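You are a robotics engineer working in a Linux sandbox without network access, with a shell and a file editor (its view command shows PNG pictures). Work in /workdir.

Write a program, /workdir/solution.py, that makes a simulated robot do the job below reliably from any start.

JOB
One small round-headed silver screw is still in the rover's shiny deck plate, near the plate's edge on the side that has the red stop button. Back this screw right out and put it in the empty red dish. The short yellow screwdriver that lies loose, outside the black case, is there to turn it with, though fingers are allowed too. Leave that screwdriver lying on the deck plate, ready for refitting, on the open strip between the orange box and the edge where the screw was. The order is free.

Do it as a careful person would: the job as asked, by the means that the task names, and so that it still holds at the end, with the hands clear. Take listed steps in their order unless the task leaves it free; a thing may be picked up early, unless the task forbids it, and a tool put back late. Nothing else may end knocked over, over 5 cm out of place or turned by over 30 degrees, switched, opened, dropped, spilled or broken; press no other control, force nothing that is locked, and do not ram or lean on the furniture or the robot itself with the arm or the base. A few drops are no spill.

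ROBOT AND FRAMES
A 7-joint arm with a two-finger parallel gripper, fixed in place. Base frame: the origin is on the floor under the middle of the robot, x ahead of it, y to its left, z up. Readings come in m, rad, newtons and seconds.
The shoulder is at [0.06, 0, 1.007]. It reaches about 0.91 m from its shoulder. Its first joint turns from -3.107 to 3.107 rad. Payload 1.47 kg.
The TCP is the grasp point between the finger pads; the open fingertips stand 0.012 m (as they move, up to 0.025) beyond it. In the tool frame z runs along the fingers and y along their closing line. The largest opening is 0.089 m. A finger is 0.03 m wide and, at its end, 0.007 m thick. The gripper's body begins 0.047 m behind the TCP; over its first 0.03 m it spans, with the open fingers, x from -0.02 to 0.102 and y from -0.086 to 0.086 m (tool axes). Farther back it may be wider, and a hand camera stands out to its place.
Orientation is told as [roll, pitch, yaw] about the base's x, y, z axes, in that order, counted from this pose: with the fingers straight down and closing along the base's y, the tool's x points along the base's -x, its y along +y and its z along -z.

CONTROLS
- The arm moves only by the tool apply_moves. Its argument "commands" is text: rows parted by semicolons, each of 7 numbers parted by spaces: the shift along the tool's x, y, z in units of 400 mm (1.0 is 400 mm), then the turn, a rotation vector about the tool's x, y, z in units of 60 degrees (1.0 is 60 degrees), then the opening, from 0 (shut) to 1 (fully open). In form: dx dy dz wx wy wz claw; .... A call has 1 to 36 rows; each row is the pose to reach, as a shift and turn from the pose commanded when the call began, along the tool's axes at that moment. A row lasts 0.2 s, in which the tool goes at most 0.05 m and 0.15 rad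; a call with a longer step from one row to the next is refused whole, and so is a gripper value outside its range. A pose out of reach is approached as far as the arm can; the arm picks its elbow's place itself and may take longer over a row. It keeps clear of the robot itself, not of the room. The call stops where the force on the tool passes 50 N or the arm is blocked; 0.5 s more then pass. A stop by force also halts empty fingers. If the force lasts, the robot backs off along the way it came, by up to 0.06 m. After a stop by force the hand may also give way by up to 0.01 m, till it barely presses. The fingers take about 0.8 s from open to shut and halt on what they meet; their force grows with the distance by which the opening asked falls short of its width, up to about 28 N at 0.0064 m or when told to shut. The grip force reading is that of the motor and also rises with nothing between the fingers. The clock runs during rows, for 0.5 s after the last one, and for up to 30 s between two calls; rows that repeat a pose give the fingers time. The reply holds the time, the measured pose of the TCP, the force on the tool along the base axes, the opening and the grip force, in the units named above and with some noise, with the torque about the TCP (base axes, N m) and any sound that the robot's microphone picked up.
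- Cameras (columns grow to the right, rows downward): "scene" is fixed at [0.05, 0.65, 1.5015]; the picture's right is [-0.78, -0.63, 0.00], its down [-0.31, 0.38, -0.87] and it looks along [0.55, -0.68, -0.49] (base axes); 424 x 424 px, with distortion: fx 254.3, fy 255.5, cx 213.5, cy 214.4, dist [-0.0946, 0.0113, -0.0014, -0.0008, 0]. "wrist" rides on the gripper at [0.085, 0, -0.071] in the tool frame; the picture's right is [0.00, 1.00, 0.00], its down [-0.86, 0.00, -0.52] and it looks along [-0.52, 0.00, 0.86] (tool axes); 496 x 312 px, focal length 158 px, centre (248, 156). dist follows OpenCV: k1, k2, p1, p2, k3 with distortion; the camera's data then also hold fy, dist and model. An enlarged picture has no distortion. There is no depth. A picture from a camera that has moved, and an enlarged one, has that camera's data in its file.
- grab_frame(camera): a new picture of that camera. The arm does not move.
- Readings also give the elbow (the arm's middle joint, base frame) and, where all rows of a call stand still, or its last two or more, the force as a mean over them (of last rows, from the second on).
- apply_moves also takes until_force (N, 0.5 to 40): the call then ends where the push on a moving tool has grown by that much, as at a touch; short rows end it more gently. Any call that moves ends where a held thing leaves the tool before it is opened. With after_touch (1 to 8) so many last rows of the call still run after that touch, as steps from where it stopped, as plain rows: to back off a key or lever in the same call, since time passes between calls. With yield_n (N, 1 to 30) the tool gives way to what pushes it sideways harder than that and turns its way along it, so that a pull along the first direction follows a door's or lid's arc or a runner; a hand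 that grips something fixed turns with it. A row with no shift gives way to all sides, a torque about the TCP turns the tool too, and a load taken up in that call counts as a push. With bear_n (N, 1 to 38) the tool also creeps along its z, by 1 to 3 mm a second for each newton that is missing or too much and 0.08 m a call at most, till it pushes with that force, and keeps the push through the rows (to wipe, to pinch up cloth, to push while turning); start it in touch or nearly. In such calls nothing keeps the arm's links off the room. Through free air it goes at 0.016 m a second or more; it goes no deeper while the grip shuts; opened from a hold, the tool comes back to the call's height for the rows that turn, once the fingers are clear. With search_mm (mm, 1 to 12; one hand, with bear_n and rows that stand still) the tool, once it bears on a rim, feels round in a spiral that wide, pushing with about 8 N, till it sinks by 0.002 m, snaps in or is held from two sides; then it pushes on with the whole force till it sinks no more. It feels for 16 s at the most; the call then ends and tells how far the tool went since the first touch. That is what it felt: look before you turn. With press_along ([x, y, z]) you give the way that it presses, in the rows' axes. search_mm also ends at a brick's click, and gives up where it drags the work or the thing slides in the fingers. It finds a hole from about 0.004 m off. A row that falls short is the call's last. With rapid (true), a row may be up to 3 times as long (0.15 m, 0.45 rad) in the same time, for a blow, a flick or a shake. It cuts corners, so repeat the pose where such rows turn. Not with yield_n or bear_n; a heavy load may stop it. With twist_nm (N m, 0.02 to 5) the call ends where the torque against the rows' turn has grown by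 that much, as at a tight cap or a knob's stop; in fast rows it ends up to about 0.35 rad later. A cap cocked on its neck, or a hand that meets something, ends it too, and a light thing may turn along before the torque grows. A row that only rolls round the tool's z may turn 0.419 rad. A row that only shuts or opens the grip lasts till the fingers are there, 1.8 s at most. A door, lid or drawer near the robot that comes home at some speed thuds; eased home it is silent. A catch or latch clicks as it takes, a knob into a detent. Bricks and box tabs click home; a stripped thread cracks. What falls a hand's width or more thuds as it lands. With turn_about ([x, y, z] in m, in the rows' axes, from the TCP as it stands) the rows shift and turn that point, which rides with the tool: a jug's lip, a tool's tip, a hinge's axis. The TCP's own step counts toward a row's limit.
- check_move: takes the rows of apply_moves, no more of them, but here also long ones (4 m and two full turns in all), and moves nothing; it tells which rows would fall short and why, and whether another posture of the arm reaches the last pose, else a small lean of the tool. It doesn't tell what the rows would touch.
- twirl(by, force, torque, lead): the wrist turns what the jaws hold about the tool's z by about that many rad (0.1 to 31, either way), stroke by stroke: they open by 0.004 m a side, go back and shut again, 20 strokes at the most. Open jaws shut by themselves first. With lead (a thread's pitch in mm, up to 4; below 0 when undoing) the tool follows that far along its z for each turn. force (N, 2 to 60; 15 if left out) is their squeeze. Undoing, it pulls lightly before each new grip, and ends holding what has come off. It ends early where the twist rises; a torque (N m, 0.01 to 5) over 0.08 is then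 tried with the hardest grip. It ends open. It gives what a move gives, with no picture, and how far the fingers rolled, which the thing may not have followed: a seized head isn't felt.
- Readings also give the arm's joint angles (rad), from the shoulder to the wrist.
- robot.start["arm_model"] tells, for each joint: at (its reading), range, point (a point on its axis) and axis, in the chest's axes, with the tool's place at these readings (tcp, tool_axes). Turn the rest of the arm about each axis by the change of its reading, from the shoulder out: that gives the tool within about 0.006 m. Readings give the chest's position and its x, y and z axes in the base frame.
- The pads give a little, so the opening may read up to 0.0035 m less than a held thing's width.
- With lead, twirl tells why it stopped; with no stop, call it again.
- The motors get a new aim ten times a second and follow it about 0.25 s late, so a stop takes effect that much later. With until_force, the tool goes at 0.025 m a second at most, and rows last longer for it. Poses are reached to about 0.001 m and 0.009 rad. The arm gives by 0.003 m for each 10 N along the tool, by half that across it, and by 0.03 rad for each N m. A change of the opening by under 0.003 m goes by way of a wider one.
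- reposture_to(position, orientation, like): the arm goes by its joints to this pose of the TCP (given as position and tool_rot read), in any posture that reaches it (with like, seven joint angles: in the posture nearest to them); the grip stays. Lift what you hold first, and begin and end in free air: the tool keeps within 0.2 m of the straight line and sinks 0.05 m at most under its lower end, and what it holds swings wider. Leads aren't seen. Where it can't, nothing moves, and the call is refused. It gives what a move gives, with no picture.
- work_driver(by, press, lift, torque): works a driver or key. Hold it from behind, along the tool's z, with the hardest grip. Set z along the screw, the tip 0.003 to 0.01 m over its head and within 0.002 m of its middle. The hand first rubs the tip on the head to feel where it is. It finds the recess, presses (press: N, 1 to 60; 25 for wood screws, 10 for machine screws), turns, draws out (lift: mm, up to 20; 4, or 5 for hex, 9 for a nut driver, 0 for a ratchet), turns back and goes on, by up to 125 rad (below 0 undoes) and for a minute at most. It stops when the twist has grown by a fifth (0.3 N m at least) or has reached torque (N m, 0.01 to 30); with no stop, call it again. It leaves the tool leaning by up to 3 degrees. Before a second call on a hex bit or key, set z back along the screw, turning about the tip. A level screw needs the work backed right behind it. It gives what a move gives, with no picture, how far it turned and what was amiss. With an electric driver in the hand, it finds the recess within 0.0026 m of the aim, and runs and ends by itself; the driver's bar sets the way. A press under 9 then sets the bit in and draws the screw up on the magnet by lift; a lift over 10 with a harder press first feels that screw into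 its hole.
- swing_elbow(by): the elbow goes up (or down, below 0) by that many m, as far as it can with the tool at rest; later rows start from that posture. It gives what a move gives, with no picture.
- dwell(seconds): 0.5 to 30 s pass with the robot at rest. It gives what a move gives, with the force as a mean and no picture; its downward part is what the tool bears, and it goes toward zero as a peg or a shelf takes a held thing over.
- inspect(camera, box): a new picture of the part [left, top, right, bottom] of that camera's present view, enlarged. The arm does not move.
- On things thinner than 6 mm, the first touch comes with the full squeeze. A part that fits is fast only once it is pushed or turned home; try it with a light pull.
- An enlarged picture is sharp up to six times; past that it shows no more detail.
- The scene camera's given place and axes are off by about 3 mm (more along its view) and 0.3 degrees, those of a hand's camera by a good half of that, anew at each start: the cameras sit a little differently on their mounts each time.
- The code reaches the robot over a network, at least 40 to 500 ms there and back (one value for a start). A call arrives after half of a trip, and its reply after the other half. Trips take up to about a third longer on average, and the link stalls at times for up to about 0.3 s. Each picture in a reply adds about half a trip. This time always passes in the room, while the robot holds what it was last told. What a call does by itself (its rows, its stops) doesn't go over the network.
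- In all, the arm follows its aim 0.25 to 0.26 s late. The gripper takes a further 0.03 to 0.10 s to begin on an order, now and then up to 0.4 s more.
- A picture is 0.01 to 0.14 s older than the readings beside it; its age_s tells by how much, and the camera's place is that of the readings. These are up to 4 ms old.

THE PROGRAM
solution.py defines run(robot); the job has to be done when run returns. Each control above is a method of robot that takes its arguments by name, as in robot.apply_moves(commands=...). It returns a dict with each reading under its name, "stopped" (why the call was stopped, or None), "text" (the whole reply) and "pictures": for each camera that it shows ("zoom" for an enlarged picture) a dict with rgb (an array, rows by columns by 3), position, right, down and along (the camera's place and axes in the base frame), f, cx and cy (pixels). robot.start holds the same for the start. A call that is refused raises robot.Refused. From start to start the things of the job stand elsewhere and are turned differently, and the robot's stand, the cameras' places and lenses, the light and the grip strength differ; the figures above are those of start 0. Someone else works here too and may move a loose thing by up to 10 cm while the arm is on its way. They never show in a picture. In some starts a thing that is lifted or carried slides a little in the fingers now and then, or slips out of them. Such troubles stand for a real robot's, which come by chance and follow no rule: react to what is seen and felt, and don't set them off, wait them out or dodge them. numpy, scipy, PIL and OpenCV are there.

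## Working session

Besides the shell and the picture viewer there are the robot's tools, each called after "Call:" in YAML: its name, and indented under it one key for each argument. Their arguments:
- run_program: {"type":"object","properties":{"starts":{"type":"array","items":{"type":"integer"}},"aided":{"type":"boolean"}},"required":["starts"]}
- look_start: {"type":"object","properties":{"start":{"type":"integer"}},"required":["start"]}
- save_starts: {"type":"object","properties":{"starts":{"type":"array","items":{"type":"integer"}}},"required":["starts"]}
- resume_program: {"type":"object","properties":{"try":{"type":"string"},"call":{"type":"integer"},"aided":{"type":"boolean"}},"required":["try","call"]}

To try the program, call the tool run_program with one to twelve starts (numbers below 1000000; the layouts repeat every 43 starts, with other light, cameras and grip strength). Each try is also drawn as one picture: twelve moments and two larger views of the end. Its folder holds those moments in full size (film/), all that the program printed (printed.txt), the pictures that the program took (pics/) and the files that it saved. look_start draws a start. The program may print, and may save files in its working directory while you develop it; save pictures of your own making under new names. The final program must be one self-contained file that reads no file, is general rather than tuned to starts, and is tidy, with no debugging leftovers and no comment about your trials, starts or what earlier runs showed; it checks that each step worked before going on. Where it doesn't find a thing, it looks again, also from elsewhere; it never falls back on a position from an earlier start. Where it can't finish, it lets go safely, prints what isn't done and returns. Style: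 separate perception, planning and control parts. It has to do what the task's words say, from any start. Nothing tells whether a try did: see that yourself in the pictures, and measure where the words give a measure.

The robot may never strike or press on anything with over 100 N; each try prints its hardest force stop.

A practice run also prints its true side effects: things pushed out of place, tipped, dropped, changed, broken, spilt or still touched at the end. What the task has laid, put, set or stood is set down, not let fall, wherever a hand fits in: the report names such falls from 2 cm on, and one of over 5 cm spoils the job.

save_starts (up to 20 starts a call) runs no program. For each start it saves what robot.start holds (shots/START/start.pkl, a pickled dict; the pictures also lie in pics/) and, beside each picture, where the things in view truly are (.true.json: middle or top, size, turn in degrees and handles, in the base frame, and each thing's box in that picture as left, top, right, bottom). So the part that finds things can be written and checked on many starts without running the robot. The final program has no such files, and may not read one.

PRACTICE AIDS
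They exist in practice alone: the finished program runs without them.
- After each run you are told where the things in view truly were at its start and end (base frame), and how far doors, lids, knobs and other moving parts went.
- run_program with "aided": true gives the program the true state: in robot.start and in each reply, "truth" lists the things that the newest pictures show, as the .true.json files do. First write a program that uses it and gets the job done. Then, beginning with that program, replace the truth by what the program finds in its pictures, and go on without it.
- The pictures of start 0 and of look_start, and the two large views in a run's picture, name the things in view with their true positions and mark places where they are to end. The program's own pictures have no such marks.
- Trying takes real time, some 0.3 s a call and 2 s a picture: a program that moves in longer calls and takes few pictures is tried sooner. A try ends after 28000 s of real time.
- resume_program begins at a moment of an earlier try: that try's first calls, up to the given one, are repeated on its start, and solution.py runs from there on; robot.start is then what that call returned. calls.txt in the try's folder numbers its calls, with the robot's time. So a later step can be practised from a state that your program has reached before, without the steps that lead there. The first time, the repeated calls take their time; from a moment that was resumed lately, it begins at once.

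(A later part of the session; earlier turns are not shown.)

View /workdir/tmp/b.png

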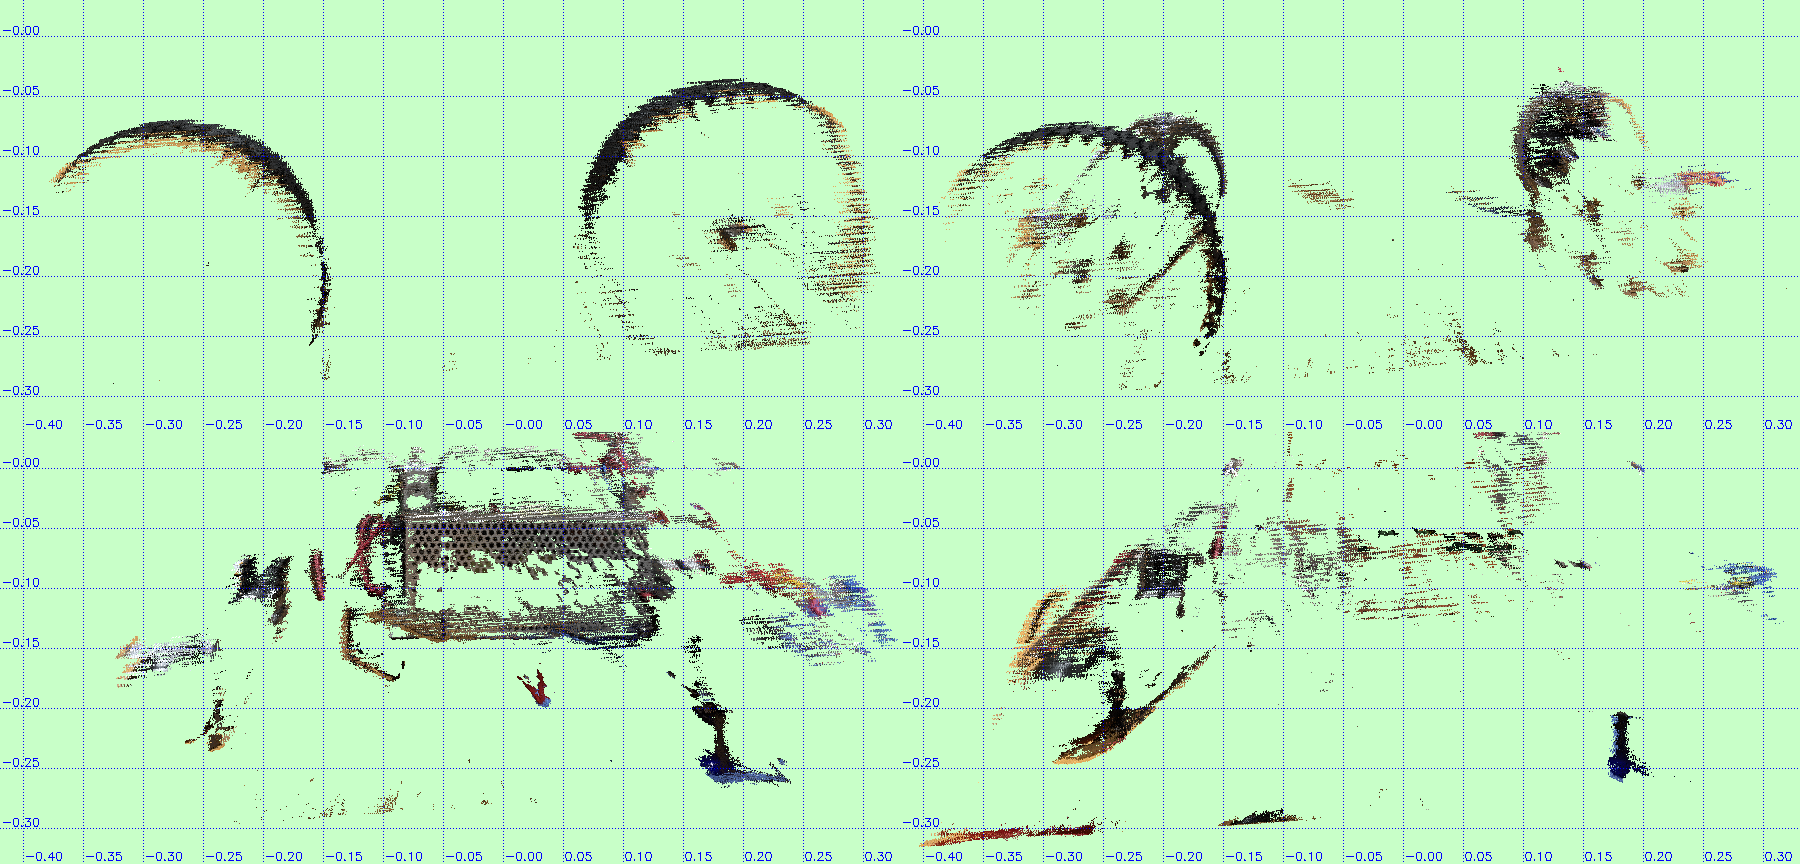

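```bash
cd /workdir; ls; ls dev tmp runs; cat dev/base.py dev/kin.py dev/util.py
```

```text
dev
mos.py
pics
runs
shots
solution.py
start0
summ.py
summ2.py
tmp
dev:
base.py
e1.py
e2.py
e3.py
kin.py
mvs.py
ortho.py
t1.py
t2.py
util.py

runs:
002_start1
003_start1
004_start1
005_start1
006_start1
007_start0
008_start11
009_start8
010_start8
011_start8
012_start8
013_start1

tmp:
Q.py
a.png
b.png
cloud.npz
cloud2.npz
hull4.npy
hull5.npy
hull6.npy
mvs.log
s.png
t.py
w.png
import numpy as np, cv2, pickle
from scipy.spatial.transform import Rotation as Rot
R0 = np.diag([-1.0, 1.0, -1.0])
def rot_of(r): return Rot.from_euler('xyz', r['tool_rot']).as_matrix() @ R0
def rpy_of(R): return Rot.from_matrix(R @ R0.T).as_euler('xyz')
def Rz(a): return Rot.from_rotvec([0,0,a]).as_matrix()
def down(yaw): return Rz(yaw) @ R0
def unit(v): v=np.asarray(v,float); return v/np.linalg.norm(v)
class Arm:
    def __init__(s, robot):
        s.robot=robot; s.last=robot.start; s.p=np.array(s.last['position']); s.R=rot_of(s.last); s.claw=1.0
    def note(s,r):
        s.last=r; return r
    def sync(s):
        s.p=np.array(s.last['position']); s.R=rot_of(s.last)
    def rows(s,poses):
        out=[]
        for p,R,c in poses:
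            d=s.R.T@(p-s.p)/0.4; w=Rot.from_matrix(s.R.T@R).as_rotvec()/(np.pi/3)
            out.append(' '.join('%.6f'%x for x in (*d,*w,c)))
        return '; '.join(out)
    def go(s,p=None,R=None,claw=None,step=0.04,turn=0.13,hold=0,**kw):
        p=s.p if p is None else np.asarray(p,float); R=s.R if R is None else R; claw=s.claw if claw is None else claw
        w=Rot.from_matrix(s.R.T@R).as_rotvec()
        n=max(1,int(np.ceil(np.linalg.norm(p-s.p)/step)),int(np.ceil(np.linalg.norm(w)/turn)))
        poses=[(s.p+(p-s.p)*k/n, s.R@Rot.from_rotvec(w*k/n).as_matrix(), claw) for k in range(1,n+1)]
        poses+= [poses[-1]]*hold
        s.claw=claw
        while poses:
            part,poses=poses[:36],poses[36:]
            r=s.note(s.robot.apply_moves(commands=s.rows(part),**kw))
            if r['stopped']:
                print('STOP',r['stopped']); s.sync(); return r
            s.p,s.R=part[-1][0],part[-1][1]
        return r
    def show(s,tag=''):
        print(tag, s.last['text'].replace('\n',' | '))
def things(r): return {t['name']:t for t in r.get('truth',[])} if isinstance(r.get('truth'),list) else r.get('truth')
CAM_P=np.array([0.085,0,-0.071]); CAM_A=unit([-0.5177,0,0.8556]); CAM_D=unit([-0.8556,0,-0.5177]); CAM_R=np.array([0,1.0,0])
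def proj(pic,P):
    d=np.asarray(P,float)-pic['position']
    z=d@pic['along']
    return np.stack([pic['cx']+pic['f']*(d@pic['right'])/z, pic['cy']+pic['f']*(d@pic['down'])/z],-1)
def zoom_on(a,P,times=6):
    cam=dict(position=a.p+a.R@CAM_P,along=a.R@CAM_A,down=a.R@CAM_D,right=a.R@CAM_R,f=158.5,cx=248,cy=156)
    u,v=proj(cam,P); w,h=248/times,156/times
    u=np.clip(u,w,496-w); v=np.clip(v,h,312-h)
    return a.robot.inspect(camera='wrist',box=[float(u-w),float(v-h),float(u+w),float(v+h)])
def look_pose(target,campos):
    al=unit(np.asarray(target)-campos); right=unit(np.cross(al,[0,0,1.0]))
    dn=np.cross(al,right)
    return al,right,dn
class Kin:
    def __init__(s,start):
        m=start['arm_model']; s.q0=np.array(m['at']); s.lim=np.array(m['range'])
        c=np.array(start['chest position']); A=np.array(start['chest axes']).T
        s.pt=np.array(m['point'])@A.T+c; s.ax=np.array(m['axis'])@A.T; s.ax/=np.linalg.norm(s.ax,axis=1)[:,None]
        s.tcp=A@np.array(m['tcp'])+c; s.Rt=Rot.from_matrix(A@np.array(m['tool_axes']).T).as_matrix()
    def chain(s,q):
        R=np.eye(3); t=np.zeros(3); P=[];A=[]
        for i in range(7):
            P.append(R@s.pt[i]+t); A.append(R@s.ax[i])
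            Ri=cv2.Rodrigues(s.ax[i]*(q[i]-s.q0[i]))[0]
            t=t+R@(s.pt[i]-Ri@s.pt[i]); R=R@Ri
        return np.array(P),np.array(A),R@s.tcp+t,R@s.Rt
    def ik(s,p,R,q,pref=None,n=80):
        q=np.array(q,float)
        for it in range(n):
            P,A,t,Rt=s.chain(q)
            e=np.r_[p-t,0.3*cv2.Rodrigues(R@Rt.T)[0].ravel()]
            J=np.r_[np.cross(A,t-P).T,0.3*A.T]
            Ji=J.T@np.linalg.inv(J@J.T+1e-5*np.eye(6))
            dq=Ji@e
            if pref is not None and it<n-10: dq+=0.3*(np.eye(7)-Ji@J)@pref(q)
            elif np.linalg.norm(e)<1e-5: break
            q=np.clip(q+dq*min(1,0.3/np.abs(dq).max()),s.lim[:,0]+0.03,s.lim[:,1]-0.03)
        return q,np.linalg.norm(e)
def tool(X,Y,Z,head,pitch,roll):
    """fingers along heading (0=+Y, + toward -X), pitched down; roll 0 = camera on top"""
    h=np.cos(head)*Y-np.sin(head)*X
    z=np.cos(pitch)*h-np.sin(pitch)*Z; x=np.sin(pitch)*h+np.cos(pitch)*Z
    return np.stack([x,np.cross(z,x),z],1)@Rz(roll)
import json,glob,cv2,numpy as np
def load(f):
    d=json.load(open(f[:-4]+'.json')); p={k:(np.array(v,float) if isinstance(v,list) else v) for k,v in d.items()}
    p['rgb']=cv2.imread(f)[:,:,::-1].copy(); p['file']=f; return p
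def rays(p,u,v): return ((u-p['cx'])/p['f'])[...,None]*p['right']+((v-p['cy'])/p['f'])[...,None]*p['down']+p['along']
def proj(pic,P):
    d=np.asarray(P,float)-pic['position']; z=d@pic['along']
    return np.stack([pic['cx']+pic['f']*(d@pic['right'])/z, pic['cy']+pic['f']*(d@pic['down'])/z],-1),z
def to_rover(p,o,yaw):
    yaw=np.radians(yaw); R=np.array([[np.cos(yaw),np.sin(yaw),0],[-np.sin(yaw),np.cos(yaw),0],[0,0,1]])
    p=dict(p); p['position']=R@(p['position']-np.array([o[0],o[1],0]))
    for k in('right','down','along'): p[k]=R@p[k]
    return p
```

```bash
cd /workdir; cat mos.py summ.py summ2.py; cat shots/0/pics/000_scene.true.json; cat shots/0/pics/000_scene.json; cat shots/0/pics/000_wrist.json
```

```text
import sys,cv2,numpy as np
def mosaic(files,cols,out,scale=1,labels=None):
    ims=[cv2.imread(f) if isinstance(f,str) else f for f in files]
    ims=[cv2.resize(i,None,fx=scale,fy=scale,interpolation=cv2.INTER_CUBIC if scale>1 else cv2.INTER_AREA) for i in ims]
    h=max(i.shape[0] for i in ims);w=max(i.shape[1] for i in ims)
    rows=(len(ims)+cols-1)//cols
    M=np.zeros((rows*h,cols*w,3),np.uint8)
    for k,i in enumerate(ims):
        i=i.copy()
        if labels: cv2.putText(i,str(labels[k]),(4,16),0,0.55,(0,255,255),2)
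        M[k//cols*h:k//cols*h+i.shape[0],k%cols*w:k%cols*w+i.shape[1]]=i
    cv2.imwrite(out,M)
if __name__=='__main__':
    mosaic(sys.argv[4:],int(sys.argv[2]),sys.argv[1],float(sys.argv[3]),[f.split('/')[-1] for f in sys.argv[4:]])
import json,glob,pickle,os
for s in sorted(int(x) for x in os.listdir('shots')):
    if not os.path.exists(f'shots/{s}/start.pkl'): continue
    st=pickle.load(open(f'shots/{s}/start.pkl','rb'))
    th={}
    for c in ('scene','wrist'):
        for t in json.load(open(f'shots/{s}/pics/000_{c}.true.json'))['things']:
            th[t['name']]=t
    print(s,'tcp',st['position'],st['tool_rot'],'chest',st['chest position'],'cam',st['pictures']['scene']['position'], st['pictures']['wrist']['f'])
    for n,t in th.items():
        print('    ',n,{k:v for k,v in t.items() if k not in('name','box')})
import json,glob,pickle,os,numpy as np
for s in sorted(int(x) for x in os.listdir('shots')):
    if not os.path.exists(f'shots/{s}/start.pkl'): continue
    st=pickle.load(open(f'shots/{s}/start.pkl','rb'))
    th={}
    for c in ('scene','wrist'):
        for t in json.load(open(f'shots/{s}/pics/000_{c}.true.json'))['things']:
            th[t['name']]=t
    d=th['rover deck']; yaw=np.radians(d['yaw']); o=np.array(d['top'])
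    R=np.array([[np.cos(yaw),np.sin(yaw),0],[-np.sin(yaw),np.cos(yaw),0],[0,0,1]])
    f=lambda p:(R@(np.array(p)-o*[1,1,0])).round(3)
    D=th['red parts dish'];S=th['short cross screwdriver']
    print(s,d['yaw'],o[2],'shoulder',f([0.06,0,0])[:2],'dish',f(D['centre']),D['tilt'],'drv',f(S['centre'])[:2],(S['yaw']-d['yaw']+180)%360-180,'tcp',f(st['position']),'j',st['joint angles'])
{"time_s": 0.0, "things": [{"name": "red parts dish", "centre": [0.649, -0.035, 0.77], "size": [0.128, 0.125, 0.035], "yaw": 149.0, "tilt": 0, "foot_top_z": [0.753, 0.788], "box": [190, 246, 219, 267]}, {"name": "short cross screwdriver", "centre": [0.519, 0.086, 0.76], "size": [0.165, 0.02, 0.02], "yaw": -73.0, "tilt": 0, "foot_top_z": [0.75, 0.77], "box": [199, 274, 217, 303]}, {"name": "rover deck", "top": [0.716, 0.03, 1.068], "size": [0.13, 0.1], "yaw": -90.0}]}{"position": [0.05, 0.65, 1.5015], "right": [-0.779, -0.627, 0.0], "down": [-0.308, 0.3827, -0.871], "along": [0.5461, -0.6786, -0.4913], "f": 254.3, "cx": 213.5, "cy": 214.4, "fy": 255.5, "dist": [-0.0946, 0.0113, -0.0014, -0.0008, 0], "model": "radial", "age_s": 0.046}{"position": [0.1978, 0.1507, 1.3614], "right": [0.001, 1.0, 0.0004], "down": [0.8554, -0.0011, 0.5182], "along": [0.5182, -0.0001, -0.8554], "f": 158.5, "cx": 248.0, "cy": 156.0, "age_s": 0.029}
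```

View /workdir/start0/pics/000_scene.png

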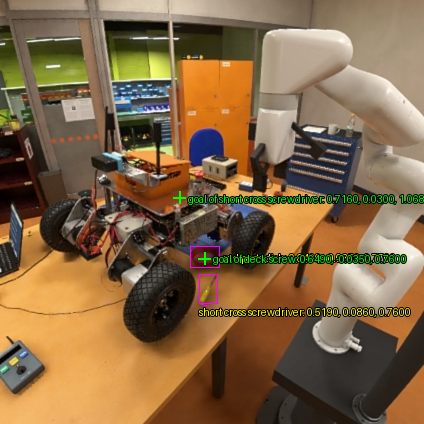

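View /workdir/start0/pics/000_wrist.png

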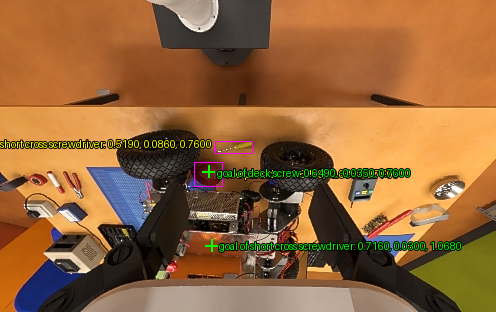

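```bash
cd /workdir; python3 mos.py tmp/a.png 5 0.9 $(for s in 0 1 2 3 4 5 6 7 8 9 10 11 12 14 15 16 17 18 19; do echo shots/$s/pics/000_scene.png; done); python3 mos.py tmp/b.png 4 0.95 $(for s in 0 1 2 3 4 5 6 7 8 9 10 11 12 14 15 16 17 18 19; do echo shots/$s/pics/000_wrist.png; done); python3 summ2.py
```

```text
0 -90.0 1.068 shoulder [ 0.03  -0.656] dish [ 0.065 -0.067  0.77 ] 0 drv [-0.056 -0.197] 17.0 tcp [-0.121 -0.433  1.291] j [1.042, -0.414, -0.25, 1.429, -0.117, 2.112, -2.389]
1 -90.0 1.068 shoulder [ 0.031 -0.606] dish [-0.059 -0.128  0.767] 0 drv [-0.102 -0.321] 28.0 tcp [-0.086 -0.275  1.255] j [1.696, -0.469, -0.84, 1.4, -0.387, 2.037, -2.409]
2 -90.0 1.068 shoulder [ 0.031 -0.557] dish [-0.186  0.013  0.77 ] 0 drv [-0.065 -0.321] 22.0 tcp [-0.082 -0.218  1.255] j [1.63, -0.415, -0.857, 1.382, -0.344, 2.016, -2.478]
3 0.0 1.068 shoulder [-0.309 -0.615] dish [-0.163 -0.016  0.77 ] 3 drv [-0.081 -0.315] 0.0 tcp [-0.244 -0.32   1.256] j [1.346, -0.38, 0.005, 1.555, 0.002, 1.967, -1.791]
4 -90.0 1.068 shoulder [ 0.082 -0.606] dish [ 0.017 -0.05   0.769] 2 drv [-0.134 -0.193] 158.0 tcp [-0.009 -0.285  1.256] j [1.707, -0.576, -0.782, 1.44, -0.457, 2.086, -2.367]
5 -90.0 1.068 shoulder [ 0.081 -0.656] dish [-0.057 -0.129  0.767] 0 drv [-0.168 -0.326] -174.0 tcp [-0.053 -0.425  1.346] j [1.073, -0.232, -0.358, 1.04, -0.11, 2.316, -2.492]
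6 -135.0 1.067 shoulder [ 0.032 -0.624] dish [ 0.009 -0.086  0.769] 2 drv [-0.114 -0.315] 37.0 tcp [-0.055 -0.325  1.256] j [-0.644, -0.354, 0.093, 1.531, 0.035, 1.962, 2.597]
7 -135.0 1.068 shoulder [ 0.089 -0.574] dish [-0.058 -0.187  0.767] 0 drv [-0.053 -0.313] 7.0 tcp [-0.174 -0.371  1.256] j [1.559, -0.581, -0.777, 1.443, -0.459, 2.087, -2.512]
8 -90.0 1.068 shoulder [ 0.031 -0.656] dish [-0.06  -0.135  0.767] 0 drv [-0.122 -0.309] 137.0 tcp [-0.288 -0.489  1.256] j [1.084, -0.197, 0.005, 1.393, 0.002, 1.946, -2.053]
9 -45.0 1.068 shoulder [-0.176 -0.624] dish [ 0.027 -0.201  0.767] 0 drv [-0.095 -0.217] -97.0 tcp [-0.004 -0.339  1.256] j [1.546, -0.517, -0.756, 1.45, -0.393, 2.051, -2.471]
10 -45.0 1.068 shoulder [-0.178 -0.624] dish [-0.248 -0.06   0.767] 0 drv [-0.083 -0.316] 0.0 tcp [ 0.058 -0.391  1.256] j [-1.576, -0.66, 0.782, 1.431, 0.538, 2.14, 2.543]
11 -90.0 1.068 shoulder [ 0.031 -0.606] dish [-0.349  0.092  0.769] 2 drv [-0.134 -0.188] 99.0 tcp [ 0.151 -0.369  1.298] j [-0.682, -0.386, 0.122, 1.395, 0.054, 2.129, 2.601]
12 -90.0 1.077 shoulder [ 0.141 -0.668] dish [ 0.134 -0.247  0.787] 24 drv [-0.065 -0.345] -16.0 tcp [-0.192 -0.522  1.256] j [1.15, -0.187, 0.005, 1.381, 0.002, 1.946, -1.984]
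14 -90.0 1.068 shoulder [ 0.027 -0.657] dish [ 0.104 -0.145  0.807] 68 drv [-0.121 -0.226] -62.0 tcp [ 0.018 -0.325  1.256] j [1.791, -0.777, -0.757, 1.408, -0.66, 2.236, -2.389]
15 -89.0 1.067 shoulder [ 0.06  -0.607] dish [ 0.017 -0.167  0.767] 0 drv [-0.097 -0.314] -1.0 tcp [ 0.211 -0.385  1.305] j [-0.654, -0.354, 0.044, 1.347, 0.017, 2.149, 2.539]
16 -180.0 1.068 shoulder [ 0.021 -0.616] dish [-0.033 -0.207  0.767] 0 drv [-0.081 -0.316] 0.0 tcp [ 0.017 -0.302  1.256] j [-1.555, -0.344, -0.002, 1.525, 0.0, 1.96, 1.585]
17 -90.0 1.068 shoulder [ 0.081 -0.606] dish [ 0.037 -0.195  0.767] 0 drv [-0.131 -0.209] 100.0 tcp [-0.133 -0.327  1.256] j [0.782, -0.229, -0.098, 1.421, -0.024, 1.948, -2.463]
18 -90.0 1.068 shoulder [ 0.031 -0.556] dish [-0.047 -0.157  0.767] 0 drv [-0.107 -0.341] -175.0 tcp [-0.152 -0.27   1.255] j [1.063, -0.288, -0.353, 1.454, -0.106, 1.957, -2.459]
19 -180.0 1.068 shoulder [ 0.071 -0.616] dish [-0.021 -0.207  0.767] 0 drv [-0.081 -0.316] 0.0 tcp [ 0.071 -0.302  1.255] j [-1.573, -0.344, 0.002, 1.525, 0.0, 1.96, 1.573]
```

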